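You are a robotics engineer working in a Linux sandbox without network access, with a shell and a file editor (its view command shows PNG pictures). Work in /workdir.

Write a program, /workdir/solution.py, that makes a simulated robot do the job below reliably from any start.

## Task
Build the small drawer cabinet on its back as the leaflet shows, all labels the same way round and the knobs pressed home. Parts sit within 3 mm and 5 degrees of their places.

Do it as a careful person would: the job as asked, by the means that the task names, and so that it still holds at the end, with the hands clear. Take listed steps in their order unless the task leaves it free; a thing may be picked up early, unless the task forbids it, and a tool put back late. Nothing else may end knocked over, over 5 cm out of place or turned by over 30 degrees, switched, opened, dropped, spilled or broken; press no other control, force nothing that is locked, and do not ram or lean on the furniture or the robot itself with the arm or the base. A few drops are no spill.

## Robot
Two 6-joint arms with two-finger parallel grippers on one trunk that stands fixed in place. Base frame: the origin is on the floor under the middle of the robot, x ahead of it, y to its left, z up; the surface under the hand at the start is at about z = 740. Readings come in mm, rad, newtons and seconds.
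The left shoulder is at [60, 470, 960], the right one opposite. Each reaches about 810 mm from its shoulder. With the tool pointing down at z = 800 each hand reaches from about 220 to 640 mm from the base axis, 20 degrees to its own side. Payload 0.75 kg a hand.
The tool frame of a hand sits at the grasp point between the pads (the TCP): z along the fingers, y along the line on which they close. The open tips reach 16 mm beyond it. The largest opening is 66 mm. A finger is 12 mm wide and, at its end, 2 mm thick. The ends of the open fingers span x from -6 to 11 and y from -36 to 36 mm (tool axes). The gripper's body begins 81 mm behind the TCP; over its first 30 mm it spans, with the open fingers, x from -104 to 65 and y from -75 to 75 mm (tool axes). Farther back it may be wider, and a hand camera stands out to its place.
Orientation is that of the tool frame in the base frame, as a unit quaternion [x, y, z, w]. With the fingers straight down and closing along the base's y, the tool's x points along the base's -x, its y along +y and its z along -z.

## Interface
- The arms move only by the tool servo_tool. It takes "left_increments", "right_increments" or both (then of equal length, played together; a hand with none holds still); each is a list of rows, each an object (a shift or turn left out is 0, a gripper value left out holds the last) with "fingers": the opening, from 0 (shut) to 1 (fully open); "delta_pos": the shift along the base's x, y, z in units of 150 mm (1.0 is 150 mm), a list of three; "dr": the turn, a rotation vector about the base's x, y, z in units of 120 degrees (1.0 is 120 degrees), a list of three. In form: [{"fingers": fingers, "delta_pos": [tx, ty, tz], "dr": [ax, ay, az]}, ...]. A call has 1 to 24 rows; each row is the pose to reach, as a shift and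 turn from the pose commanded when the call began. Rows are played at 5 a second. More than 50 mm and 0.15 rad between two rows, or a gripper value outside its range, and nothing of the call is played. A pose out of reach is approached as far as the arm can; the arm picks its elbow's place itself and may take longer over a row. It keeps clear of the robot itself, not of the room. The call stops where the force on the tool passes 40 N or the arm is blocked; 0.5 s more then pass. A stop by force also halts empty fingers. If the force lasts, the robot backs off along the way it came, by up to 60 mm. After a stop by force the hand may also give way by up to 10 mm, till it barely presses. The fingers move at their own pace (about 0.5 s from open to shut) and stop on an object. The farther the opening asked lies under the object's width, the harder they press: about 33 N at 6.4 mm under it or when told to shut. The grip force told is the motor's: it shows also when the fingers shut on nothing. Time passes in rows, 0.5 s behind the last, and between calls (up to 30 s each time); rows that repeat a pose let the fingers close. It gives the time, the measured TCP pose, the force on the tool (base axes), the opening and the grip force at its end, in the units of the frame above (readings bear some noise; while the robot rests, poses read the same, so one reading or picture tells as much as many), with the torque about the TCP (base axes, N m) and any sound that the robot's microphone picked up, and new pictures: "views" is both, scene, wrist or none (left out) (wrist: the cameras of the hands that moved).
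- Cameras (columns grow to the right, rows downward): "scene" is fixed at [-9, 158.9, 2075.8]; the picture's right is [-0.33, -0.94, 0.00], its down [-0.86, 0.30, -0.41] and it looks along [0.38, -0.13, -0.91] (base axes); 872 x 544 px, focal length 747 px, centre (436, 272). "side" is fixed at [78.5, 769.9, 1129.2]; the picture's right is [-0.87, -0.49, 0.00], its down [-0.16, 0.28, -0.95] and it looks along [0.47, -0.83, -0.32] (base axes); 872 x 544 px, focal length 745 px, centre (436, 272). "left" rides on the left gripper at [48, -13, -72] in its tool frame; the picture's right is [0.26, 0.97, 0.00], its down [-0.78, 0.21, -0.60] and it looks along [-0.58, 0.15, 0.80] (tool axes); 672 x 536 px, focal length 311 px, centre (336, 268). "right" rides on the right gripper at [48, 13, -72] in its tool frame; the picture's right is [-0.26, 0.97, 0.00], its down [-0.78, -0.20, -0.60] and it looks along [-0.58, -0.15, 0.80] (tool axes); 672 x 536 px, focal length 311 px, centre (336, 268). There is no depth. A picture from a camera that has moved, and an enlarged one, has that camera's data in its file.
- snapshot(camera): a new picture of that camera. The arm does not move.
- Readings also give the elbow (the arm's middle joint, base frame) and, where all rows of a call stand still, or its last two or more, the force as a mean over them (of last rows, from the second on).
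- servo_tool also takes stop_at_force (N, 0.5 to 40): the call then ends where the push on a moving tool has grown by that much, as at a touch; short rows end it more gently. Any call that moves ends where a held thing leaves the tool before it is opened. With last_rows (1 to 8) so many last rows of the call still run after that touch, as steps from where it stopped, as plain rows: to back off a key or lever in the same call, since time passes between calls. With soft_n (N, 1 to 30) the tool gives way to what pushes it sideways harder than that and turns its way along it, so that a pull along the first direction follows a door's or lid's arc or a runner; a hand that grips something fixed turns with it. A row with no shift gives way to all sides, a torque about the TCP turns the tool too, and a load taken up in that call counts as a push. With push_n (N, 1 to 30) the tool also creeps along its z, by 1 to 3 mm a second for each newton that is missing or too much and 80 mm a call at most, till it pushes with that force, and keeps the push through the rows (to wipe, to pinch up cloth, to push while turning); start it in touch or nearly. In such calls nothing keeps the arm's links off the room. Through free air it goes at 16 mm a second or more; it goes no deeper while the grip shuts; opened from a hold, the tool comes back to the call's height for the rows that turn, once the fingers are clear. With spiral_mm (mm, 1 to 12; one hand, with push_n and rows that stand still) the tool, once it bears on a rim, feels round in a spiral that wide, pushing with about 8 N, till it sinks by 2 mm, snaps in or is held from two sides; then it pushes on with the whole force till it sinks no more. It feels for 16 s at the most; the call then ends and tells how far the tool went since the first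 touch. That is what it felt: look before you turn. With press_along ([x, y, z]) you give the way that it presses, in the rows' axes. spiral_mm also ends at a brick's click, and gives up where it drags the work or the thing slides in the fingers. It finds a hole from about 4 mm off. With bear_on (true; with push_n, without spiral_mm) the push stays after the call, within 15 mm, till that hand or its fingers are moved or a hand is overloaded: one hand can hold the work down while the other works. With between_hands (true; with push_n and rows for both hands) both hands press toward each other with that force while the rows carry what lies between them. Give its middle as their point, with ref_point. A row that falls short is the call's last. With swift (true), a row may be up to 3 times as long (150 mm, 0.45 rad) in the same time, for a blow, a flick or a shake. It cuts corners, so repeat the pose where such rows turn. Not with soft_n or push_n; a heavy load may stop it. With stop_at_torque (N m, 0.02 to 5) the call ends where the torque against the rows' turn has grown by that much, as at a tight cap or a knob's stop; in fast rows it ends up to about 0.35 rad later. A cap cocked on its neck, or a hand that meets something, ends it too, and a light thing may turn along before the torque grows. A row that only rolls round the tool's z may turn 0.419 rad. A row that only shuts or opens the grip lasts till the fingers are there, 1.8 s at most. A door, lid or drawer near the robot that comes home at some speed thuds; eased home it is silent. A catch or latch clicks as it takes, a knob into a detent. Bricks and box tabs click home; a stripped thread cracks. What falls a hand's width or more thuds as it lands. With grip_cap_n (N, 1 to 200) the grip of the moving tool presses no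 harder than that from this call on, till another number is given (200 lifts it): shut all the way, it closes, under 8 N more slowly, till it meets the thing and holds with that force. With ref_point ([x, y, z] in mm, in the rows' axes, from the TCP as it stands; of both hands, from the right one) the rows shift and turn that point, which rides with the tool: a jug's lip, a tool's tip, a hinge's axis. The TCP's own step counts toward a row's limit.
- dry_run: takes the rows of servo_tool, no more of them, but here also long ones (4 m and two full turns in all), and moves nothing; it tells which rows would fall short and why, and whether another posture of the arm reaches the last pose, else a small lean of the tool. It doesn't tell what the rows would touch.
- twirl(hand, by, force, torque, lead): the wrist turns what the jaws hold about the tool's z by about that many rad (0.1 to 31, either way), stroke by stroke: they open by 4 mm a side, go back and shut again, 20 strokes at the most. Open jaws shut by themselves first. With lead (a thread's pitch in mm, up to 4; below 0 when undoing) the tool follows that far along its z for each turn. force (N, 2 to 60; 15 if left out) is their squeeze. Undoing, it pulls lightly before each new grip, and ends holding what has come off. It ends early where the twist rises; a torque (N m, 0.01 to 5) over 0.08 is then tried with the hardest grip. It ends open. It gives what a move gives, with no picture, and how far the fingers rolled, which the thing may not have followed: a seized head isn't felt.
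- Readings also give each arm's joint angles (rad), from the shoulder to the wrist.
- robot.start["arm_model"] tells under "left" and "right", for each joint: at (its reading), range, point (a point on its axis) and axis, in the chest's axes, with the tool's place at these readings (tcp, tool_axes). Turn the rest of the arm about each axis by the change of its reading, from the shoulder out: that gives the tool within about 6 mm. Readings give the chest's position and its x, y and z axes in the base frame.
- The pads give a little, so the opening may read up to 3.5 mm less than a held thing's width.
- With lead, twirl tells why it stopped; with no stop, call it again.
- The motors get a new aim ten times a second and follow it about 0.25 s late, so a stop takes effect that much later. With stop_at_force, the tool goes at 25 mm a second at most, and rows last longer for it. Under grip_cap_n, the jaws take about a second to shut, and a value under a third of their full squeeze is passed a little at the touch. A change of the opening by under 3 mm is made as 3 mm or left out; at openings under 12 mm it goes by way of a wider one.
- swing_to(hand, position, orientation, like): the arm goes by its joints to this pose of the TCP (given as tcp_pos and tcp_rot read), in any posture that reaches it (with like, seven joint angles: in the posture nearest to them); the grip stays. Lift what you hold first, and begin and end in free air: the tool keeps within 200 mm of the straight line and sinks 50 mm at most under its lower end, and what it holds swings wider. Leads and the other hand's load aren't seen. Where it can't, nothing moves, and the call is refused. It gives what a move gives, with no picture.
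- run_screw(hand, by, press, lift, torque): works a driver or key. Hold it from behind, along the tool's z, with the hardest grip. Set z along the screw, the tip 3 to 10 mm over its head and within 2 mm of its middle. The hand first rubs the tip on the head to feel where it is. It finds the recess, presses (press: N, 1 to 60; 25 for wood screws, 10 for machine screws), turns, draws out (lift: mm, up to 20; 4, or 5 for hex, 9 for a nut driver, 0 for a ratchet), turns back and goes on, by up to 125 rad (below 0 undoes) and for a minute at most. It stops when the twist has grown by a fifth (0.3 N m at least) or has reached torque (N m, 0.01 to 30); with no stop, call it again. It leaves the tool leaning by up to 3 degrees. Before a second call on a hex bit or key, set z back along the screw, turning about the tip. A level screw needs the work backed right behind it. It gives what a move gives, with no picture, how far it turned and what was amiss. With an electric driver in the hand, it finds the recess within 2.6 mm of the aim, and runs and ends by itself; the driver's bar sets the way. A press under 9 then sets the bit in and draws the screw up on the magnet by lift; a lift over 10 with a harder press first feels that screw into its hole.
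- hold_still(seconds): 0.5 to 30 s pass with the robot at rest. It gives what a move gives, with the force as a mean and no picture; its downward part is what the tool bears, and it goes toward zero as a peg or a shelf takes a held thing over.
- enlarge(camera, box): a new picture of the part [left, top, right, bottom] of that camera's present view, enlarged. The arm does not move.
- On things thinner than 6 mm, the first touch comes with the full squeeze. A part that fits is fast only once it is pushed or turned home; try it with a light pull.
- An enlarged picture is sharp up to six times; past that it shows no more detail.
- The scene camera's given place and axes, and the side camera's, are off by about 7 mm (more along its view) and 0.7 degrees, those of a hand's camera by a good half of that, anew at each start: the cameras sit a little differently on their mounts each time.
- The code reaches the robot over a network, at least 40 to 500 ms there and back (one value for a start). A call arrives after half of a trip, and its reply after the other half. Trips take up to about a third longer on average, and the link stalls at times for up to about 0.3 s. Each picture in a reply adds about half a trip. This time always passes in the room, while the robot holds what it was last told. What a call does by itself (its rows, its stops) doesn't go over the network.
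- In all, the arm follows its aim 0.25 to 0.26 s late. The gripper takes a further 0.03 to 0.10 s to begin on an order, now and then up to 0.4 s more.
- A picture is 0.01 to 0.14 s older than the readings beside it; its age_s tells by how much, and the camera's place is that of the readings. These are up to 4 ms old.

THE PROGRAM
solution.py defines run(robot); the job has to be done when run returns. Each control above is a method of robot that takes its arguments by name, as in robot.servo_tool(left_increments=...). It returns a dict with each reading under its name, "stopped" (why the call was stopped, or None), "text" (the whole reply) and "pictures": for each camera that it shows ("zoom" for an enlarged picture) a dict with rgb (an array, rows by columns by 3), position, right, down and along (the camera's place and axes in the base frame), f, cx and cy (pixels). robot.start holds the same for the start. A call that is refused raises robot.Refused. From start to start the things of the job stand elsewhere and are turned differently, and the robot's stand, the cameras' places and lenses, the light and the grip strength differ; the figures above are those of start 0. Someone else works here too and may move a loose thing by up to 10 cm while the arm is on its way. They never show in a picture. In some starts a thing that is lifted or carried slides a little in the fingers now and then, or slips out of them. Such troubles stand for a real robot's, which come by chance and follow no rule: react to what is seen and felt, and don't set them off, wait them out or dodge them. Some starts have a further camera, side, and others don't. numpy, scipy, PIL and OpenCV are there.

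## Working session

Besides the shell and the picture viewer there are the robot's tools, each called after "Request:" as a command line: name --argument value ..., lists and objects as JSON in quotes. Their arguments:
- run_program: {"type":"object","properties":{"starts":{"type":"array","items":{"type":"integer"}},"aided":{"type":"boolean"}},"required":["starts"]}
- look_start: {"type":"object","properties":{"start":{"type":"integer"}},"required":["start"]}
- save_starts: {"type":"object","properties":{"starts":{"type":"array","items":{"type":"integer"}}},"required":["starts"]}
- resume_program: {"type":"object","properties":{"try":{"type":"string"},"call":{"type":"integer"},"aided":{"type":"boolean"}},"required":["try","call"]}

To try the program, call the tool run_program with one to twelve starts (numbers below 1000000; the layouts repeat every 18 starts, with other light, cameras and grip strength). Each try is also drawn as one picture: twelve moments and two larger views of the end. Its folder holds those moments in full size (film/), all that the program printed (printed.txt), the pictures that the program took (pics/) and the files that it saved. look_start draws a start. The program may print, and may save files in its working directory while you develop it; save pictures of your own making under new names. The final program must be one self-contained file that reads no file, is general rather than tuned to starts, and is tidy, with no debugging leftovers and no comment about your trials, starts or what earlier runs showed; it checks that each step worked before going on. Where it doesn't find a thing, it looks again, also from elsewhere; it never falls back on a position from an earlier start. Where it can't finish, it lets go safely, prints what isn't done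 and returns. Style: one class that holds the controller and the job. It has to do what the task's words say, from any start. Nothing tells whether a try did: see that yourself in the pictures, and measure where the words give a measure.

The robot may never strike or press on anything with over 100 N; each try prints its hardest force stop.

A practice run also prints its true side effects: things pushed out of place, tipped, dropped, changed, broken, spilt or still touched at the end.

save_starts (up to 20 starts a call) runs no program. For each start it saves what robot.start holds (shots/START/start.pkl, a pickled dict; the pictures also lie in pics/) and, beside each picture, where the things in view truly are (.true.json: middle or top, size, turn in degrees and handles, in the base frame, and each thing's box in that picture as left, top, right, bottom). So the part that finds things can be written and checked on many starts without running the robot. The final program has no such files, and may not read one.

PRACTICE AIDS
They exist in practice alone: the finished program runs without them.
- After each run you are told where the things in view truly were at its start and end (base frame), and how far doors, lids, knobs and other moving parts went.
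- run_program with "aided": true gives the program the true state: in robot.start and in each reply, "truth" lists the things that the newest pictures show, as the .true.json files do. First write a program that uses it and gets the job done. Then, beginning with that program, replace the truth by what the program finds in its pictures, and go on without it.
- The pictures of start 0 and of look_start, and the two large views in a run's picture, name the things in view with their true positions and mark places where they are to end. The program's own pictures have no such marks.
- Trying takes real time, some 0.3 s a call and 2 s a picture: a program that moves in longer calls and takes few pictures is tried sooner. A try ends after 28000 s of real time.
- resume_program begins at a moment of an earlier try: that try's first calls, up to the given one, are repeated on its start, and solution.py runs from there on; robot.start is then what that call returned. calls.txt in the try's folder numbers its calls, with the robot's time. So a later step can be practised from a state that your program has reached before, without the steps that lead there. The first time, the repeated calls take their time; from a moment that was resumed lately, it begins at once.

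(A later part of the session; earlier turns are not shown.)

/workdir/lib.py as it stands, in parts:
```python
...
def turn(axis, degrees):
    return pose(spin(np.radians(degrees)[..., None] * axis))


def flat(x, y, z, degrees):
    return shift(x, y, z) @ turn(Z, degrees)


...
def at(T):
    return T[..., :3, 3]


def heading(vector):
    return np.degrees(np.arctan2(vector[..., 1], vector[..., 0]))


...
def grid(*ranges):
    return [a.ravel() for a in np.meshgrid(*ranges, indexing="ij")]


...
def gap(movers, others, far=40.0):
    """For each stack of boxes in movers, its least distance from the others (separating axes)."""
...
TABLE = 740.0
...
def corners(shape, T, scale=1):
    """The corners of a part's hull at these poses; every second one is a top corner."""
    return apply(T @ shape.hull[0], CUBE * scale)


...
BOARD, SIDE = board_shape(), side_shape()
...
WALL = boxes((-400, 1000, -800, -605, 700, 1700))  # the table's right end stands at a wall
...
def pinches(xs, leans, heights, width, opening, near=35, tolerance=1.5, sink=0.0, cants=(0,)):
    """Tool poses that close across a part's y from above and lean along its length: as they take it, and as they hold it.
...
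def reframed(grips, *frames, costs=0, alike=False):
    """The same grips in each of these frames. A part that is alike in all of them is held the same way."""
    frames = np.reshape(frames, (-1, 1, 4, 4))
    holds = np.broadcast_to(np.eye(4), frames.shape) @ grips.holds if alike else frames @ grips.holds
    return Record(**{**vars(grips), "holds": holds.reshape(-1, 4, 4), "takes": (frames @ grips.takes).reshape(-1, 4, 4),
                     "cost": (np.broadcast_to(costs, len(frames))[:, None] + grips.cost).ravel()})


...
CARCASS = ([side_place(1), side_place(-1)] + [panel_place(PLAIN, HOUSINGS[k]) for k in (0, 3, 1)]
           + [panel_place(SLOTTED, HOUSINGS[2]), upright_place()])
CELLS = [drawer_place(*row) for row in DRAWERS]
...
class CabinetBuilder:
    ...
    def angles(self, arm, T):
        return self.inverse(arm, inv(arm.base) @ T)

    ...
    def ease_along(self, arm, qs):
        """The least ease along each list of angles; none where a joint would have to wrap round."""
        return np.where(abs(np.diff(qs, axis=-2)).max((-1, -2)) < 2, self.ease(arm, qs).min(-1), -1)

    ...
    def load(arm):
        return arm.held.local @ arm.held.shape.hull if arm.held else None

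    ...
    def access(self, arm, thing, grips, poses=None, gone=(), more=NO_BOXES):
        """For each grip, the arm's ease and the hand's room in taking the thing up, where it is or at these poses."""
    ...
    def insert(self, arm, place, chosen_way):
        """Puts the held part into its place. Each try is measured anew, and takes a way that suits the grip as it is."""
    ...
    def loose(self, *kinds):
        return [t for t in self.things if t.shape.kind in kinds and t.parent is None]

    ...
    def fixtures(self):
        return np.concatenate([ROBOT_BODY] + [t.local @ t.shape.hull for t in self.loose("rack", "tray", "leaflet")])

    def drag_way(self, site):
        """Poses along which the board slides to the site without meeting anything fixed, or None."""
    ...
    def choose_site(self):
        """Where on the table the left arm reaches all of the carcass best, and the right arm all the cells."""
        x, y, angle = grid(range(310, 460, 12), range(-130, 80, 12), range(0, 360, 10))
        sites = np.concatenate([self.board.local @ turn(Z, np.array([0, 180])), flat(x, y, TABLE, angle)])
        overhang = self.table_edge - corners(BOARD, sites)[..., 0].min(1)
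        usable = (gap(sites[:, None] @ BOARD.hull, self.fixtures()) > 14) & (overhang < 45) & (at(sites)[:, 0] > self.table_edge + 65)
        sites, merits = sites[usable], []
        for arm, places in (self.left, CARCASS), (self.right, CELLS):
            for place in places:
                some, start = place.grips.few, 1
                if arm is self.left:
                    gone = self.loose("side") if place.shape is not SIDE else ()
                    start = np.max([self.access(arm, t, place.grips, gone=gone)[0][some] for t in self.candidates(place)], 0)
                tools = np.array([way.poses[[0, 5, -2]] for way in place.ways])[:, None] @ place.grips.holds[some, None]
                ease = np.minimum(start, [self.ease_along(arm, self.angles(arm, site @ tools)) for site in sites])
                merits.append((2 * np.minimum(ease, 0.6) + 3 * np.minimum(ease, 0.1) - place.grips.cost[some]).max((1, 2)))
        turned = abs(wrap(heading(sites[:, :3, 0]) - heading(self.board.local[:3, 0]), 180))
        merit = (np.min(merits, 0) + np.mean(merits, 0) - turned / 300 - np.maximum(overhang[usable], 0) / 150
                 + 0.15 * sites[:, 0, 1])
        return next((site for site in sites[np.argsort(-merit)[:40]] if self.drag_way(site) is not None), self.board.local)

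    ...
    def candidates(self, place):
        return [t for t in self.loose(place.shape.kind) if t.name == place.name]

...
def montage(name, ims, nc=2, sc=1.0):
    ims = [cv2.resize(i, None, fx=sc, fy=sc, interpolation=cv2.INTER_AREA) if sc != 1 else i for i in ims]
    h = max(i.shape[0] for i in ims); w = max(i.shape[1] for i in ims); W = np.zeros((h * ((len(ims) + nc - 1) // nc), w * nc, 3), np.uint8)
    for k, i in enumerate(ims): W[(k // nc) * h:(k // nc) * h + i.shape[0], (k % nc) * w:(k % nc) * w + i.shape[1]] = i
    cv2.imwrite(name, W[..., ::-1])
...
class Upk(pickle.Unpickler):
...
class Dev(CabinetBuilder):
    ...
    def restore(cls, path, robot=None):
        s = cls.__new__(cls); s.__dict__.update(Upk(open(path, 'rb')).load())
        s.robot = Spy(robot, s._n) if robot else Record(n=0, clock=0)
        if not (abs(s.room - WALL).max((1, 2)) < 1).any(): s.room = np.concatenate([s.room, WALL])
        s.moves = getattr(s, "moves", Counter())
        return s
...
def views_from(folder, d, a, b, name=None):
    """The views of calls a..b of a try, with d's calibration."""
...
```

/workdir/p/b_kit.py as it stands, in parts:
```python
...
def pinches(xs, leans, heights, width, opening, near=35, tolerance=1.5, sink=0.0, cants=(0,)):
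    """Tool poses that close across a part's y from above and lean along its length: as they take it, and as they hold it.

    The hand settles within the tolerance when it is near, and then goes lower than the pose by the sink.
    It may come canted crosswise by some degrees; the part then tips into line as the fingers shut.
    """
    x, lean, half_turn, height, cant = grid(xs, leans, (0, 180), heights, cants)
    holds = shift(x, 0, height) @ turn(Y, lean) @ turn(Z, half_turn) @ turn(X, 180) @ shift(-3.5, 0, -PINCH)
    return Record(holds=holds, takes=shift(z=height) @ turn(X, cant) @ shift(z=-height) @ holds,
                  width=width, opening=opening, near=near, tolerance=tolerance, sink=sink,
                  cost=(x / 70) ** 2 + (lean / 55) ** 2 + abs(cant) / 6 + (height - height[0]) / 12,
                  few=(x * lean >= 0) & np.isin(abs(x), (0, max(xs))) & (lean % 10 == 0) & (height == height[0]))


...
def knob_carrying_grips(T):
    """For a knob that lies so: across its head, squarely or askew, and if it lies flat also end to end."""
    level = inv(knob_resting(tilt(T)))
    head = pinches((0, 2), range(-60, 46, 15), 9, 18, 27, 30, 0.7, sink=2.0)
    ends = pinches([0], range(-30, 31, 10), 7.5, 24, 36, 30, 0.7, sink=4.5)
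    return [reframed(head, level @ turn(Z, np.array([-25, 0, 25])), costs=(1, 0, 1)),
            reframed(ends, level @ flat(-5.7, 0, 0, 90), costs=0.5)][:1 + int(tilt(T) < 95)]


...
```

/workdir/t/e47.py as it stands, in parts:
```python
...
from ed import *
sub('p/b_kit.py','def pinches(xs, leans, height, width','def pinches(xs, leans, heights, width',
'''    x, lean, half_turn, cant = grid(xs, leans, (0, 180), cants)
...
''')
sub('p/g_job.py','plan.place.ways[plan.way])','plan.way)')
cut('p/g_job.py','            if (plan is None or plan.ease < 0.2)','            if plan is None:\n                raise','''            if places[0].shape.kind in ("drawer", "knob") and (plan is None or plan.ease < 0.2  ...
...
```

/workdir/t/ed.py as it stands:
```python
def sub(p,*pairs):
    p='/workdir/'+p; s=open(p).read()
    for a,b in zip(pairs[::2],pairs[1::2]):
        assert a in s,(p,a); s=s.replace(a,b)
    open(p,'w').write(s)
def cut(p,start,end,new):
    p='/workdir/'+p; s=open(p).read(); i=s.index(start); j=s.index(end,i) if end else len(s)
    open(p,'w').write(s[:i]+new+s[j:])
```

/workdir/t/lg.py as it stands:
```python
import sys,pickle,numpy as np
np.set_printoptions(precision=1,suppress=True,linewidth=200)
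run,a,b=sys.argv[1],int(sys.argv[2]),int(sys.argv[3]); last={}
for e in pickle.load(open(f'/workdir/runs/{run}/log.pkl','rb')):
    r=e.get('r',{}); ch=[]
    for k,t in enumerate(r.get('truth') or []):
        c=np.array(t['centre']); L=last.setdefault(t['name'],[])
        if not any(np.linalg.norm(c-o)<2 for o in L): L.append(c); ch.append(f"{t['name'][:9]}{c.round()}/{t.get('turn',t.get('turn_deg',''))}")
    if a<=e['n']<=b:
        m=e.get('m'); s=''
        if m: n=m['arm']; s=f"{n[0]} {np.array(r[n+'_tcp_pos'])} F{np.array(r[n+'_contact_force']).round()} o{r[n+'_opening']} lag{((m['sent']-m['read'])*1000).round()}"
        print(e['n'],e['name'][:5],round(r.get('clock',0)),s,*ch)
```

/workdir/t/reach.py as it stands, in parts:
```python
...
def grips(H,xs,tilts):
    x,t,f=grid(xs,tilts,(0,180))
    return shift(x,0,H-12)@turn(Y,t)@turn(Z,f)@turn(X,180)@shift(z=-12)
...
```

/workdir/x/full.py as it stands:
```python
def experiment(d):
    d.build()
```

View /workdir/shots/10/pics/000_scene.png

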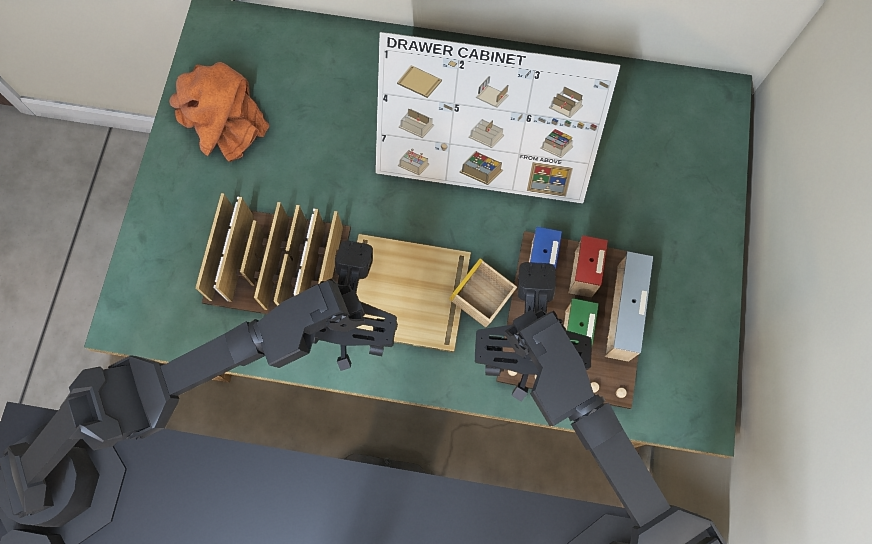

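```bash
cd /workdir && grep -E "board|take|lead_in|latch" runs/040_start10/log.txt | cut -c1-170 | head -50; cat t/simA.txt t/simB.txt | uniq | cut -c1-420
```

```text
[88 t=237] CK board
[88 t=237] take board right merit 2.1 lean 0 [507. -37. 740.] for -
[92 t=279]   refit board True 0.69 [-0.2 -0.5 -0.3  0.   0.   0. ]
[93 t=281]   taken: open 17.5 moved [-0.2 -0.5 -0.3  0.   0.   0. ]
[112 t=318] CK board
[112 t=318] take board right merit 1.2 lean 0 [507. -36. 740.] for -
[114 t=334]   refit board True 1.0 [-0.3  0.2 -0.3  0.   0.   0. ]
[117 t=339]   taken: open 10.5 moved [-0.5  1.9  0.1  0.4  0.1 -0.1]
[138 t=374] board False [380. -35. 740.] -101.0 site [382. -34. 740.] -100.0
[138 t=374] CK board
[138 t=374] take yellow drawer right merit 3.9 lean 22 [ 441. -226.  765.] for -
[143 t=404]   taken: open 3.0 moved [-0.5 -0.3 -0.1  0.3 -0.1 -0. ]
[151 t=422] board False [380. -35. 740.] -101.0 site [382. -34. 740.] -100.0
[151 t=422] CK board
[151 t=422] board True [380. -35. 740.] -101.0 site [382. -34. 740.] -100.0
[151 t=422] take side left merit 0.5 lean 35 [525. 291. 747.] for [96.  0.  4.]
[156 t=430]   taken: open 8.2 moved [ 0.1 -0.1  0.  -0.2  0.1  0.3]
[168 t=457]   watch: board [ 0.4  0.4  0.2 -0.  -0.   0.1] held [ 1.  -0.7 -0.6  0.8 -0.5 -0.1] 0.95 668
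[176 t=476]   lead_in True [-2.4 -2.4 -0.1 -0.2  0.2 -0.1]
[180 t=482] take side left merit 2.2 lean 5 [524. 147. 747.] for [-96.   0.   4.]
[186 t=496]   taken: open 8.2 moved [-0.2 -0.2 -1.1  0.3  0.2 -0.3]
[198 t=520]   watch: board [ 0.8 -2.7 -0.7 -0.   0.  -0.1] held [ 0.4  0.1  0.9 -0.3 -0.3  0. ] 0.9 1699
[205 t=537]   lead_in True [-0.6  0.  -0.1  0.   0.3 -0. ]
[209 t=544] take plain panel left merit 1.5 lean 40 [524. 110. 746.] for [ 0. 81. 12.]
[215 t=560]   taken: open 5.0 moved [ 1.4 -1.1  1.7 -0.   0.  -0.3]
[228 t=588]   watch: board [-0.4  0.5  0.1 -0.  -0.   0.1] held [ 0.4  0.2 -0.1  0.2 -0.   0.2] 0.9 655
[237 t=623]   latch_in True [ 0.8 -0.4  0.5  0.1 -0.  -0.2]
[241 t=629] take plain panel left merit 2.3 lean 10 [526. 327. 747.] for [  0. -81.  12.]
[246 t=639]   taken: open 5.0 moved [ 0.6 -0.6  0.  -0.  -0.  -0.2]
[257 t=661]   watch: board [-0.2 -0.1  0.7  0.   0.   0. ] held [ 0.5 -0.3  0.3  0.4  0.2  0.3] 0.87 643
[267 t=699]   latch_in True [ 0.1 -0.7 -0.   0.1  0.3  0.1]
[271 t=705] take plain panel left merit 2.0 lean 10 [525. 219. 747.] for [  0. -27.  12.]
[276 t=714]   taken: open 5.0 moved [ 1.8 -1.1  0.3 -0.  -0.1  0. ]
[288 t=738]   watch: board [-0.   0.1 -0.6 -0.  -0.  -0. ] held [-0.4 -0.1 -0.3  0.2  0.4  0.1] 0.88 575
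[298 t=775]   latch_in True [ 1.2 -0.3  0.4 -0.   0.  -0.1]
[302 t=781] take slotted panel left merit 2.0 lean 20 [524. 183. 747.] for [ 0. 27. 12.]
[309 t=798]   taken: open 5.0 moved [ 0.4  0.1  0.5 -0.  -0.   0.1]
[321 t=822]   watch: board [ 5.1  0.2  0.  -0.2  0.  -0.1] held [ 2.9 -1.  -0.5 -0.4 -0.5 -0.2] 0.7 722
[332 t=857]   latch_in False [-5.5 11.3 13.3  0.9 -1.   0.4]
[344 t=877]   watch: board [-5.5 -3.1  0.   0.1 -0.   0.9] held [ 2.6  1.2  2.6  0.4 -3.6  0.3] 0.86 738
[354 t=913]   latch_in True [ 1.1  0.2  0.7  0.3 -0.2  0. ]
[364 t=926] take upright left merit 1.8 lean 15 [525. 254. 747.] for [ 0. 27. 12.]
[370 t=937]   taken: open 4.8 moved [ 0.2 -0.2  0.4  0.4  0.1  0.1]
[380 t=953]   watch: board [ 0.2  0.2  0.3 -0.1  0.1  0.2] held [ 1.  -0.4 -0.5  0.4 -0.1  0.2] 0.89 670
[393 t=984]   lead_in True [ 0.6 -0.7  0.1  0.3 -0.3 -0.4]
[397 t=990] take blue drawer right merit 1.8 lean 5 [ 598. -283.  752.] for [47.  0. 12.]
[400 t=998]   taken: open 65.8 moved [0. 0. 0. 0. 0. 0.]
0 [358.  14.] -100 10s knob*:r3.1/0 ->(397,-392) board*:r1.2/15 side:l1.6/15 side:l2.0/0 plain:l2.0/20 plain:l2.2/1 plain:l1.7/5 slotte:l2.1/5 uprigh:l1.7/10 blue d:r1.9/0 wide d:r1.8/5 yellow:r1.8/5 green:r1.5/15 red dr*:r4.8/0 ->(437,-300) red dr:r1.4/20 knob:r2.1/0 knob:r1.8/15 knob:r2.1/0 knob:r1.4/30 knob:r1.2/46 28s
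1 [322. -58.] -10 10s board*:r1.6/15 side:l1.0/20 side:l1.9/5 plain:r-0.5/40 plain:l2.2/5 plain:l1.2/20 slotte:l2.1/10 uprigh:l1.7/10 wide d:r1.9/1 blue d:r1.9/1 red dr:r1.9/0 green:r1.9/1 yellow:r1.8/0 knob:r1.9/0 knob:r1.8/15 knob:r1.6/15 knob:r1.3/30 knob:r1.3/30 21s
2 [334. -22.] -110 11s board*:r1.7/8 side:l1.4/15 side:l2.0/0 plain:l1.7/35 plain:l2.2/0 plain:l1.7/5 slotte:l2.0/15 uprigh:l1.7/10 yellow:r1.9/0 blue d:r1.9/0 green:r1.6/1 red dr:r1.5/10 wide d*:r4.9/1 ->(433,-315) wide d:r1.9/0 knob:r2.1/0 knob:r1.8/15 knob:r1.8/15 knob:r1.8/15 knob*:r3.5/0 ->(420,-322) knob:r1.1/46 30s
4 [346.  26.] -90 9s board*:l1.1/15 side:l1.5/15 side:l1.9/2 plain:l2.2/10 plain:l2.2/0 plain:l1.7/0 slotte:l2.1/0 uprigh:l1.7/10 wide d:r1.9/0 blue d:r1.9/0 yellow:r1.7/5 green:r1.6/15 red dr*:r4.4/23 ->(437,-300) red dr:r1.4/20 knob:r2.1/0 knob:r1.8/15 knob:r2.0/0 knob:r1.4/30 knob*:r2.7/0 ->(422,-291) knob:r1.1/46 27s
5 [322.  26.] -100 9s knob*:r3.1/0 ->(460,-495) board*:r1.4/8 side:l1.9/10 side:l2.0/0 plain:l2.1/10 plain:l2.2/1 plain:l1.7/0 slotte:l2.1/0 uprigh:l1.7/10 blue d:r1.9/0 yellow:r1.7/10 green:r1.6/15 wide d:r1.5/5 red dr:r1.5/15 knob:r1.8/0 knob:r1.8/15 knob:r1.6/15 knob:r1.1/46 knob*:r2.5/0 ->(429,-301) knob:r1.2/46 26s
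6 [358.  14.] -100 10s board*:r2.1/0 side:l1.6/15 side:l1.9/0 plain:l2.0/20 plain:l2.2/0 plain:l1.7/5 slotte:l2.1/5 uprigh:l1.7/10 blue d:r1.9/0 wide d:r1.8/5 yellow:r1.8/0 green:r1.6/15 red dr*:r3.1/30 ->(433,-300) red dr:r1.5/20 knob:r2.1/0 knob:r1.8/15 knob:r2.1/0 knob:r1.4/30 knob:r1.8/15 25s
7 [370.  26.] -100 11s knob*:r3.2/0 ->(477,-302) board*:r0.8/15 side:l1.6/15 side:l2.0/0 plain:l2.0/20 plain:l2.2/0 plain:l1.7/0 slotte:l2.1/5 uprigh:l1.7/10 blue d:r1.8/0 yellow:r1.8/5 wide d:r1.7/1 green:r1.5/20 red dr*:r4.5/10 ->(417,-240) red dr:r1.3/25 knob:r1.9/15 knob:r1.5/30 knob:r2.1/0 knob:r1.4/30 knob:r1.0/38 23s
8 [358.  26.] -100 9s yellow*:r4.2/19 ->(377,-210) board*:r1.4/0 side:l1.8/10 side:l2.0/0 plain:l2.0/20 plain:l2.2/0 plain:l1.7/0 slotte:l2.1/5 uprigh:l1.7/10 wide d:r1.8/5 blue d:r1.8/0 yellow:r1.8/5 green:r1.5/15 red dr*:r4.8/0 ->(437,-315) red dr:r1.4/20 knob:r2.0/0 knob:r1.7/15 knob:r2.0/0 knob*:r2.9/0 ->(422,-306) knob:r1.1/46 Setback: no knob can be taken up.
Setback: no knob can be taken up.
Stopped: no knob can be taken up.
29s
MB 196
9 [358.  14.] -100 10s board*:l0.9/8 side:l1.5/15 side:l2.0/0 plain:l2.0/20 plain:l2.2/0 plain:l1.7/5 slotte:l2.1/5 uprigh:l1.7/10 blue d:r1.9/0 yellow:r1.8/5 wide d:r1.7/0 green:r0.8/30 red dr*:r4.4/20 ->(437,-300) red dr:r1.4/20 knob:r2.1/0 knob:r1.8/15 knob:r2.1/0 knob:r1.5/30 knob:r1.8/15 27s
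10 [406. -34.] -90 8s yellow*:r1.6/13 ->(513,-285) board*:r2.1/0 side:l2.0/2 Setback: no side can be taken up.
Setback: no side can be taken up.
Stopped: no side can be taken up.
11s
11 [370.  26.] -100 7s board*:r1.9/0 side:l1.7/10 side:l2.0/0 plain:l2.0/20 plain:l2.2/0 plain:l1.7/0 slotte:l2.1/5 uprigh:l1.7/10 yellow:r1.8/5 green:r1.5/15 blue d:r1.1/5 wide d:r0.9/0 red dr*:r4.7/10 ->(457,-315) red dr:r1.3/25 knob:r1.9/15 knob:r1.5/30 knob:r2.1/0 knob:r1.5/30 knob:r1.9/15 20s
12 [370. -22.] -100 8s yellow*:r4.1/13 ->(597,-345) board*:r2.1/0 side:l0.1/25 side:l1.9/5 plain:l1.7/30 plain:l2.2/5 plain:l1.6/10 slotte:l2.0/20 uprigh:l1.6/15 blue d:r1.7/0 yellow:r1.8/0 green:r1.7/9 wide d*:r4.8/1 ->(457,-330) wide d:r1.9/0 red dr*:r2.0/19 ->(457,-300) red dr:r1.6/15 knob:r2.1/0 knob:r1.9/15 knob:r2.1/0 knob:r1.8/15 knob:r2.1/0 29s
13 [370.  26.] -100 11s yellow*:r3.4/1 ->(477,-539) board*:r1.7/15 side:l1.6/15 side:l2.0/0 plain:l2.0/20 plain:l2.2/0 plain:l1.7/5 slotte:l2.1/5 uprigh:l1.7/10 green:r1.5/20 wide d:r1.1/0 blue d*:r4.9/0 ->(437,-300) blue d:r1.8/5 yellow*:r4.6/20 ->(437,-285) yellow:r1.7/10 Setback: no red drawer can be taken up.
Setback: no red drawer can be taken up.
Stopped: no red drawer can be taken up.
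52s
14 [334. -10.] -110 12s board*:r1.6/0 side:l1.7/15 side:l2.0/0 plain:l1.8/25 plain:l2.2/0 plain:l1.7/5 slotte:l2.1/10 uprigh:l1.7/10 yellow:r1.9/0 blue d:r1.9/1 green:r1.2/1 wide d*:r4.9/1 ->(429,-300) wide d:r1.9/0 red dr*:r3.7/20 ->(427,-307) red dr*:r4.6/20 ->(449,-285) red dr:r1.7/15 knob:r2.1/0 knob:r1.9/15 knob:r2.0/0 knob:r1.8/15 knob:r1.8/15 38s
15 [346.  14.] -100 9s yellow*:r4.4/0 ->(433,-495) board*:r1.9/0 side:l1.6/15 side:l2.0/0 plain:l2.0/20 plain:l2.2/0 plain:l1.7/0 slotte:l2.1/5 uprigh:l1.7/10 blue d:r1.9/0 wide d:r1.9/0 yellow:r1.8/5 green:r1.6/10 red dr:r0.7/10 knob:r2.1/0 knob:r1.8/15 knob:r2.0/0 knob:r1.4/15 knob*:r3.2/0 ->(445,-302) knob:r1.2/46 28s
16 [334.  14.] -100 8s board*:l0.4/15 side:l1.7/10 side:l2.0/0 plain:l2.1/15 plain:l2.2/0 plain:l1.7/0 slotte:l2.1/5 uprigh:l1.7/10 blue d:r1.9/0 yellow:r1.9/0 green:r1.5/20 wide d:r1.8/1 red dr:r1.5/7 knob:r2.1/0 knob:r1.8/15 knob:r1.8/15 knob:r1.7/15 knob:r1.5/15 18s
17 [346.  14.] -100 8s board*:l1.2/25 side:l1.6/15 side:l2.0/0 plain:l2.0/20 plain:l2.2/0 plain:l1.7/0 slotte:l2.1/5 uprigh:l1.7/10 blue d:r1.9/0 yellow:r1.8/5 wide d:r1.8/0 green:r1.6/15 red dr:r1.4/16 knob:r2.1/0 knob:r1.9/15 knob:r2.1/0 knob:r1.5/30 knob:r1.8/15 17s
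MB 229
```

```bash
cd /workdir && cat > t/s10.py <<'E'
import sys; sys.path.insert(0,'/workdir')
from lib import *
for n in map(int,sys.argv[1:]):
    d=Dev.restore.__func__(Dev,f't/site{n}.pkl') if 0 else Dev.__new__(Dev)
    d.__dict__.update(Upk(open(f'/workdir/t/site{n}.pkl','rb')).load()); d.room=np.concatenate([d.room,WALL]); self=d
    x, y, angle = grid(range(310, 460, 8), range(-130, 80, 8), range(0, 360, 10))
    sites=flat(x,y,TABLE,angle)
    overhang = self.table_edge - corners(BOARD, sites)[..., 0].min(1)
    usable = (gap(sites[:, None] @ BOARD.hull, self.fixtures()) > 12) & (at(sites)[:, 0] > self.table_edge + 65)
    sites, merits, overhang = sites[usable], [], overhang[usable]
    for arm, places in (self.left, CARCASS), (self.right, CELLS):
        for place in places:
            g=place.grips; some, start = g.few, 1
            if arm is self.left:
                gone = self.loose("side") if place.shape is not SIDE else ()
                start = np.max([self.access(arm, t, place.grips, gone=gone)[0][some] for t in self.candidates(place)], 0)
            tools = np.array([way.poses[[0, 5, -2]] for way in place.ways])[:, None] @ place.grips.holds[some, None]
            ease = np.minimum(start, [self.ease_along(arm, self.angles(arm, site @ tools)) for site in sites])
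            merits.append(ease.max((1, 2)))
    merits=np.array(merits); print(n,d.table_edge,at(d.rack.local).round())
    h=heading(sites[:,:3,0]).round()
    for a in np.unique(h):
        k=np.nonzero(h==a)[0]; k=k[merits[:,k].min(0).argmax()]
        if merits[:,k].min()>-0.1: print(a,at(sites[k])[:2],overhang[k].round(),merits[:,k].round(2), d.drag_way(sites[k]) is not None)
E
python t/s10.py 10 12 1
```

```text
10 304.0 [527. 216. 741.]
-110.0 [374. -26.] 61.0 [0.05 1.   1.   0.36 1.   0.82 1.   1.   1.   1.   1.   1.  ] True
70.0 [374. -26.] 61.0 [1.   0.05 0.36 1.   1.   1.   1.   1.   1.   1.   1.   1.  ] True
12 292.0 [513. 226. 738.]
-120.0 [358. -10.] 75.0 [ 1.    0.95  1.   -0.1   1.    0.79  1.    1.    1.    1.    1.    1.  ] True
-110.0 [358. -10.] 65.0 [0.9  1.   1.   0.79 1.   1.   1.   1.   1.   1.   1.   1.  ] True
-100.0 [358. -18.] 51.0 [0.28 1.   1.   1.   1.   1.   1.   1.   1.   1.   1.   1.  ] True
-10.0 [358. -10.] 61.0 [0.36 1.   1.   1.   1.   1.   1.   1.   1.   1.   0.6  0.26] True
0.0 [358. -18.] 45.0 [0.61 1.   0.07 1.   1.   1.   1.   1.   1.   1.   1.   0.79] True
60.0 [358. -10.] 75.0 [ 0.95  1.   -0.1   1.    1.    1.    1.    1.    1.    1.    1.    1.  ] True
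70.0 [358. -10.] 65.0 [1.   0.9  0.79 1.   1.   1.   1.   1.   1.   1.   1.   1.  ] True
80.0 [358. -18.] 51.0 [1.   0.28 1.   1.   1.   1.   1.   1.   1.   1.   1.   1.  ] True
1 200.0 [430. 178. 739.]
-10.0 [326. -58.] 1.0 [0.49 1.   0.07 1.   1.   1.   1.   1.   1.   1.   1.   1.  ] True
170.0 [326. -58.] 1.0 [1.   0.49 1.   0.07 1.   0.64 1.   0.33 1.   1.   1.   1.  ] True
```

```bash
cd /workdir && cat > t/s11.py <<'E'
import sys; sys.path.insert(0,'/workdir')
from lib import *
for n,site,k in (10,flat(382,-34,TABLE,-100),0),(10,flat(374,-26,TABLE,-110),0),(10,flat(374,-26,TABLE,-110),2),(10,flat(374,-26,TABLE,-110),3),(1,flat(326,-58,TABLE,-10),2),(1,flat(326,-58,TABLE,-10),3):
    d=Dev.__new__(Dev)
    d.__dict__.update(Upk(open(f'/workdir/t/site{n}.pkl','rb')).load()); d.room=np.concatenate([d.room,WALL]); self=d; arm=d.left
    place=CARCASS[k]; g0=place.grips
    print(n,at(site)[:2],place.name,at(site@place.ways[0].home).round())
    for x in (0,40,55):
      row=[]
      for lean in range(20,66,5):
        g=pinches((x,),(lean,),(72,82) if k<2 else (64,74),g0.width,g0.opening); g=reframed(g,np.eye(4),turn(Z,180))
        start=np.max([self.access(arm,t,g,gone=self.loose('side') if k>1 else ())[0] for t in self.candidates(place)],0)
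        tools=np.array([way.poses for way in place.ways])[:,None]@g.holds[:,None]
        e=self.ease_along(arm,self.angles(arm,site@tools)).max(0)
        row.append(f'{lean}:{np.minimum(e,start).max():5.2f}/{e.max():5.2f}')
      print('  x',x,*row)
E
python t/s11.py
```

```text
10 [382. -34.] side [ 365. -128.  744.]
  x 0 20:-0.58/-0.58 25:-0.58/-0.58 30:-0.58/-0.58 35:-0.46/-0.36 40:-1.00/ 0.03 45:-1.00/ 0.15 50:-1.00/ 0.20 55:-1.00/ 0.21 60:-1.00/ 0.19 65:-1.00/ 0.14
  x 40 20:-0.58/-0.58 25:-0.22/-0.16 30: 0.16/ 0.19 35: 0.38/ 0.38 40:-1.00/ 0.45 45:-1.00/ 0.48 50:-1.00/ 0.49 55:-1.00/ 0.47 60:-1.00/ 0.43 65:-1.00/ 0.36
  x 55 20:-0.38/-0.27 25: 0.11/ 0.15 30: 0.36/ 0.38 35: 0.51/ 0.51 40:-1.00/ 0.56 45:-1.00/ 0.57 50:-1.00/ 0.57 55:-1.00/ 0.54 60:-1.00/ 0.49 65:-1.00/ 0.42
10 [374. -26.] side [ 341. -116.  744.]
  x 0 20:-0.09/-0.04 25: 0.34/ 0.37 30: 0.62/ 0.62 35: 0.75/ 0.75 40:-1.00/ 0.83 45:-1.00/ 0.86 50:-1.00/ 0.87 55:-1.00/ 0.86 60:-1.00/ 0.83 65:-1.00/ 0.77
  x 40 20: 0.67/ 0.70 25: 0.89/ 0.89 30: 1.00/ 1.00 35: 1.00/ 1.00 40:-1.00/ 1.00 45:-1.00/ 1.00 50:-1.00/ 1.00 55:-1.00/ 1.00 60:-1.00/ 1.00 65:-1.00/ 0.97
  x 55 20: 0.85/ 0.87 25: 1.00/ 1.00 30: 1.00/ 1.00 35: 1.00/ 1.00 40:-1.00/ 1.00 45:-1.00/ 1.00 50:-1.00/ 1.00 55:-1.00/ 1.00 60:-1.00/ 1.00 65:-1.00/ 1.00
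10 [374. -26.] plain panel [298.   2. 752.]
  x 0 20: 1.00/ 1.00 25: 1.00/ 1.00 30: 1.00/ 1.00 35: 1.00/ 1.00 40: 1.00/ 1.00 45: 1.00/ 1.00 50: 1.00/ 1.00 55: 1.00/ 1.00 60: 1.00/ 1.00 65:-1.00/ 1.00
  x 40 20: 1.00/ 1.00 25: 1.00/ 1.00 30: 1.00/ 1.00 35: 1.00/ 1.00 40: 1.00/ 1.00 45: 1.00/ 1.00 50: 1.00/ 1.00 55: 1.00/ 1.00 60: 1.00/ 1.00 65: 0.79/ 1.00
  x 55 20: 1.00/ 1.00 25: 1.00/ 1.00 30: 1.00/ 1.00 35: 1.00/ 1.00 40: 1.00/ 1.00 45: 1.00/ 1.00 50: 1.00/ 1.00 55: 1.00/ 1.00 60: 1.00/ 1.00 65: 0.81/ 1.00
10 [374. -26.] plain panel [450. -54. 752.]
  x 0 20:-0.58/-0.58 25:-0.58/-0.58 30:-0.58/-0.58 35:-0.58/-0.58 40:-0.10/-0.10 45: 0.17/ 0.17 50: 0.31/ 0.31 55: 0.34/ 0.35 60: 0.29/ 0.31 65:-1.00/ 0.25
  x 40 20:-0.58/-0.58 25:-0.58/-0.58 30:-0.13/-0.13 35: 0.16/ 0.16 40: 0.36/ 0.36 45: 0.51/ 0.51 50: 0.57/ 0.57 55: 0.54/ 0.54 60: 0.49/ 0.49 65: 0.41/ 0.41
  x 55 20:-0.58/-0.58 25:-0.29/-0.29 30: 0.09/ 0.09 35: 0.31/ 0.31 40: 0.47/ 0.47 45: 0.59/ 0.59 50: 0.63/ 0.63 55: 0.60/ 0.60 60: 0.54/ 0.54 65: 0.46/ 0.46
1 [326. -58.] plain panel [ 312. -138.  752.]
  x 0 20:-0.66/-0.66 25:-0.66/-0.66 30:-0.66/-0.66 35:-0.66/-0.66 40:-0.66/-0.66 45:-0.19/-0.19 50: 0.01/ 0.01 55: 0.04/ 0.05 60:-1.00/ 0.02 65:-1.00/-0.05
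  x 40 20:-0.66/-0.66 25:-0.66/-0.66 30:-0.66/-0.66 35:-0.19/-0.19 40: 0.07/ 0.07 45: 0.24/ 0.24 50: 0.29/ 0.29 55: 0.26/ 0.26 60: 0.20/ 0.20 65: 0.12/ 0.12
  x 55 20:-0.66/-0.66 25:-0.66/-0.66 30:-0.31/-0.31 35: 0.01/ 0.01 40: 0.20/ 0.20 45: 0.31/ 0.32 50: 0.36/ 0.36 55: 0.32/ 0.32 60: 0.25/ 0.25 65: 0.17/ 0.17
1 [326. -58.] plain panel [340.  22. 752.]
  x 0 20: 1.00/ 1.00 25: 1.00/ 1.00 30: 1.00/ 1.00 35: 1.00/ 1.00 40: 1.00/ 1.00 45: 1.00/ 1.00 50: 1.00/ 1.00 55: 1.00/ 1.00 60:-1.00/ 1.00 65:-1.00/ 1.00
  x 40 20: 1.00/ 1.00 25: 1.00/ 1.00 30: 1.00/ 1.00 35: 1.00/ 1.00 40: 1.00/ 1.00 45: 1.00/ 1.00 50: 1.00/ 1.00 55: 1.00/ 1.00 60: 1.00/ 1.00 65: 1.00/ 1.00
  x 55 20: 1.00/ 1.00 25: 1.00/ 1.00 30: 1.00/ 1.00 35: 1.00/ 1.00 40: 1.00/ 1.00 45: 1.00/ 1.00 50: 1.00/ 1.00 55: 1.00/ 1.00 60: 1.00/ 1.00 65: 1.00/ 1.00
```

```bash
cd /workdir && python t/lg.py 040_start12 443 449 | cut -c1-250; echo; python t/lg.py 046_start7 632 639 | cut -c1-250; echo; python t/lg.py 045_start14 817 823 | cut -c1-250; echo; grep -n -B4 "17.4" runs/046_start11/log.txt | cut -c1-150;  grep -n -B4 "\-18.3" runs/046_start7/log.txt | cut -c1-150
```

```text
443 servo 1026 r [291.1   2.2 973.9] F[1. 1. 2.] o46.6 lag[ -3. -16.  20.  -5. -21.   2.] wide draw[307. -10. 923.]/
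444 servo 1028 r [291.8  -0.2 952.3] F[1. 3. 1.] o46.6 lag[ -2. -17.   2.  -4.  -6.  -1.] wide draw[308. -12. 901.]/
445 snaps 0 
446 servo 1031 r [289.9   1.  957.7] F[ 3.  7. -3.] o46.6 lag[  0. -42.  -7.  -4.  -6.  -0.] wide draw[306. -11. 907.]/
447 servo 1032  housed si[ 350. -122.  792.]/ wide draw[317. -12. 835.]/
448 swing 1033 
449 servo 1034 r [291.5   2.9 957.4] F[2. 7. 0.] o60.8 lag[ -2. -28.  -1.   3.  -5.  -3.]

632 servo 1595 r [ 433.2 -309.3  905.8] F[ 3.  0. -4.] o65.5 lag[  1. -27. -11.  -0.   6.  -2.]
633 snaps 0 
634 servo 1597 r [ 431.6 -311.3  877.1] F[0. 0. 2.] o65.5 lag[-1. -7. -1. -3. -1.  5.]
635 servo 1600 r [ 430.3 -311.9  847.5] F[ 0. -0.  2.] o65.5 lag[ 2. -5. -4. -4. -3.  5.]
636 servo 1601 r [ 430.3 -312.2  847.3] F[ 0. -0.  5.] o46.5 lag[-0. -4. -6.  3. -1. -1.]
637 servo 1604  green dra[ 436. -320.  796.]/
638 swing 1605 
639 servo 1606 r [ 428.9 -311.1  883.8] F[ 2.  2. -2.] o62.9 lag[  0. -17.  -8.  -2.   3.   2.]

817 servo 1946 r [316.7 -68.3 873.8] F[ 6.  6. -3.] o16.4 lag[ -4. -29.  -2.   9.  -2. -10.]
818 servo 1947 r [315.7 -68.7 873.4] F[ 5.  6. -1.] o16.4 lag[ -3. -28.  -5.   0.  -1.   1.]
819 servo 1950 r [317.3 -70.7 865.3] F[ 1. -1.  2.] o16.4 lag[ 1. -1. -9.  3.  1. -1.]
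820 servo 1951 r [317.3 -70.8 865. ] F[-2. -1.  7.] o16.4 lag[-1.  1. -7. -8.  4. -1.]
821 servo 1953 r [318.4 -72.5 864.3] F[-1.  1.  6.] o16.4 lag[-10.   1.  -3.  -8.   1.  -2.] wooden kn[314. -63. 852.]/
822 servo 1957 

35-[204 t=593] CK 3 done
36-[204 t=593] take plain panel left merit 2.3 lean 0 [505. 383. 747.] for [  0. -81.  12.]
37-[206 t=599]   refit plain panel True 1.0 [ 0.5 -0.7  0.1 -0.2 -0.   0. ]
38-[209 t=606]   taken: open 5.0 moved [ 0.3 -0.4 -0.5 -0.   0.1 -0.1]
39:[221 t=632]   watch: board [-0.  -0.4  0.8  0.   0.  -0. ] held [  0.3   0.8 -17.4   0.5  -0.2   0.1] 0.91 959
18-[103 t=309] CK 0 done
19-[103 t=309] take side left merit 1.9 lean 10 [488. 198. 748.] for [96.  0.  4.]
20-[106 t=317]   refit side True 0.89 [ 0.2 -0.3 -0.3 -0.1  0.   0.1]
21-[110 t=325]   taken: open 8.2 moved [-0.1  1.1 -0.6 -0.2  0.1 -0.2]
22:[122 t=349]   watch: board [-0.5 -0.  -0.  -0.  -0.   0. ] held [ -8.3   0.1 -18.3   0.3   4.1   1. ] 0.76 897
```

View /workdir/shots/13/pics/000_scene.png

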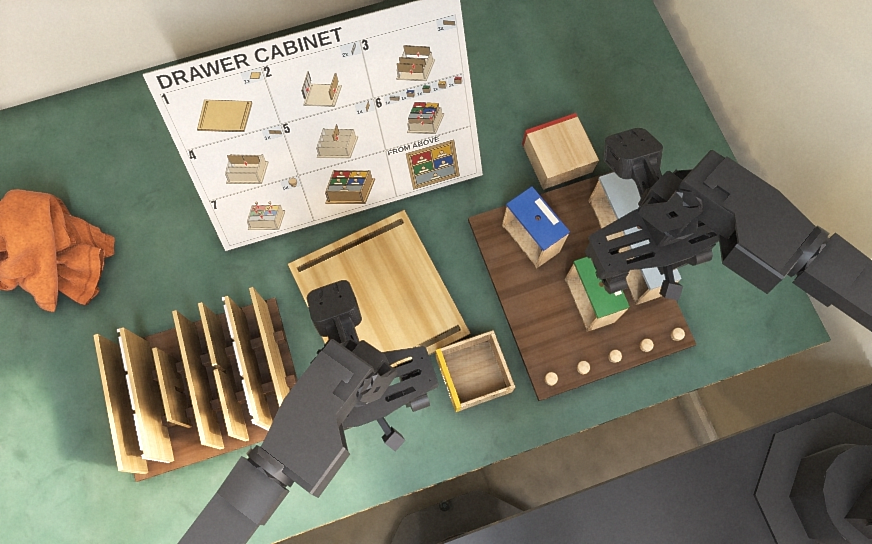

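```bash
cd /workdir && python - <<'E'
import sys; sys.path.insert(0,'t')
from ed import *
sub('p/b_kit.py','& (lean % 10 == 0) & (height == height[0]))','& np.isin(abs(lean), (0, 15, 25, 35, 45))\n                  & (height == height[0]))',
 'ends = pinches([0], range(-30, 31, 10), 7.5, 24, 36, 30, 0.7, sink=4.5)','ends = pinches([0], range(-30, 31, 10), 9, 24, 36, 30, 0.7, sink=5.0)')
sub('p/g_job.py','x, y, angle = grid(range(310, 460, 12), range(-130, 80, 12), range(0, 360, 10))','x, y, angle = grid(np.arange(max(self.table_edge + 68, 310), 440, 12), range(-130, 80, 8), range(0, 360, 10))',
 'usable = (gap(sites[:, None] @ BOARD.hull, self.fixtures()) > 14) & (overhang < 45) & (at(sites)[:, 0] > self.table_edge + 65)',
 'usable = (gap(sites[:, None] @ BOARD.hull, self.fixtures()) > 13) & (overhang < 66)')
E
./mk.sh x/full.py; (timeout 550 python t/sim.py 8 1 > t/simA.txt 2>&1 & timeout 550 python t/sim.py 10 12 > t/simB.txt 2>&1; wait; cat t/simA.txt t/simB.txt | uniq | cut -c1-600)
python - <<'E'
from lib import *
d=Dev.restore('runs/047_start32/ck_0634.pkl')
V=views_from('runs/047_start32',d,564,634)
print([v.n for v in V])
montage('v/a.png',[v.rgb for v in V[:20]],5,0.5)
E
```

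```text
8 [356.  22.] -100 13s yellow*:r4.2/19 ->(377,-210) board*:r1.2/25 side:l1.7/15 side:l2.0/0 plain:l2.0/20 plain:l2.2/0 plain:l1.7/0 slotte:l2.1/5 uprigh:l1.7/10 wide d:r1.8/5 blue d:r1.8/0 yellow:r1.8/5 green:r1.5/15 red dr*:r4.8/0 ->(437,-315) red dr:r1.4/20 knob:r2.0/0 knob:r1.8/15 knob:r1.8/15 knob*:r3.1/0 ->(422,-291) knob:r1.1/46 knob*:r2.2/30 ->(412,-279) knob:r1.2/46 36s
1 [322. -58.] -10 12s board*:r1.6/15 side:l1.0/20 side:l1.9/5 plain:r-0.5/40 plain:l2.2/5 plain:l1.2/20 slotte:l2.1/10 uprigh:l1.7/10 wide d:r1.9/1 blue d:r1.9/1 red dr:r1.9/0 green:r1.9/1 yellow:r1.8/0 knob:r1.9/0 knob:r1.8/15 knob:r1.6/15 knob:r1.3/30 knob:r1.3/30 24s
MB 200
10 [372. -26.] -110 10s yellow*:r1.5/13 ->(513,-285) board*:r2.1/0 side:l0.9/15 side:l1.8/5 plain:l0.4/40 plain:l2.2/5 plain:l1.6/10 slotte:l1.9/20 uprigh:l1.6/15 blue d:r1.8/0 green:r1.6/5 wide d*:r4.3/10 ->(549,-195) wide d:r1.8/5 red dr*:r4.5/10 ->(469,-405) red dr:r1.6/15 yellow*:r3.4/40 ->(469,-315) yellow:r1.9/0 knob:r2.1/0 knob:r1.9/15 knob:r2.1/0 knob:r1.9/15 knob:r2.0/0 33s
12 [360. -18.] -110 12s yellow*:r4.1/18 ->(597,-345) board*:r2.1/0 side:l1.5/20 side:l1.9/5 plain:l1.2/40 plain:l2.2/5 plain:l1.7/10 slotte:l2.0/15 uprigh:l1.7/10 yellow:r1.9/5 blue d:r1.8/5 green:r1.7/9 wide d*:r4.8/1 ->(457,-330) wide d:r1.9/0 red dr*:r2.0/19 ->(457,-300) red dr:r1.6/15 knob:r2.1/0 knob:r1.9/15 knob:r2.1/0 knob:r1.8/15 knob:r2.1/0 30s
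MB 192
[564, 568, 570, 573, 575, 577, 579, 581, 583, 585, 587, 589, 591, 593, 595, 597, 599, 601, 603, 605, 607, 609, 611, 613, 615, 619, 621, 624, 626, 628, 630, 632, 634]
```

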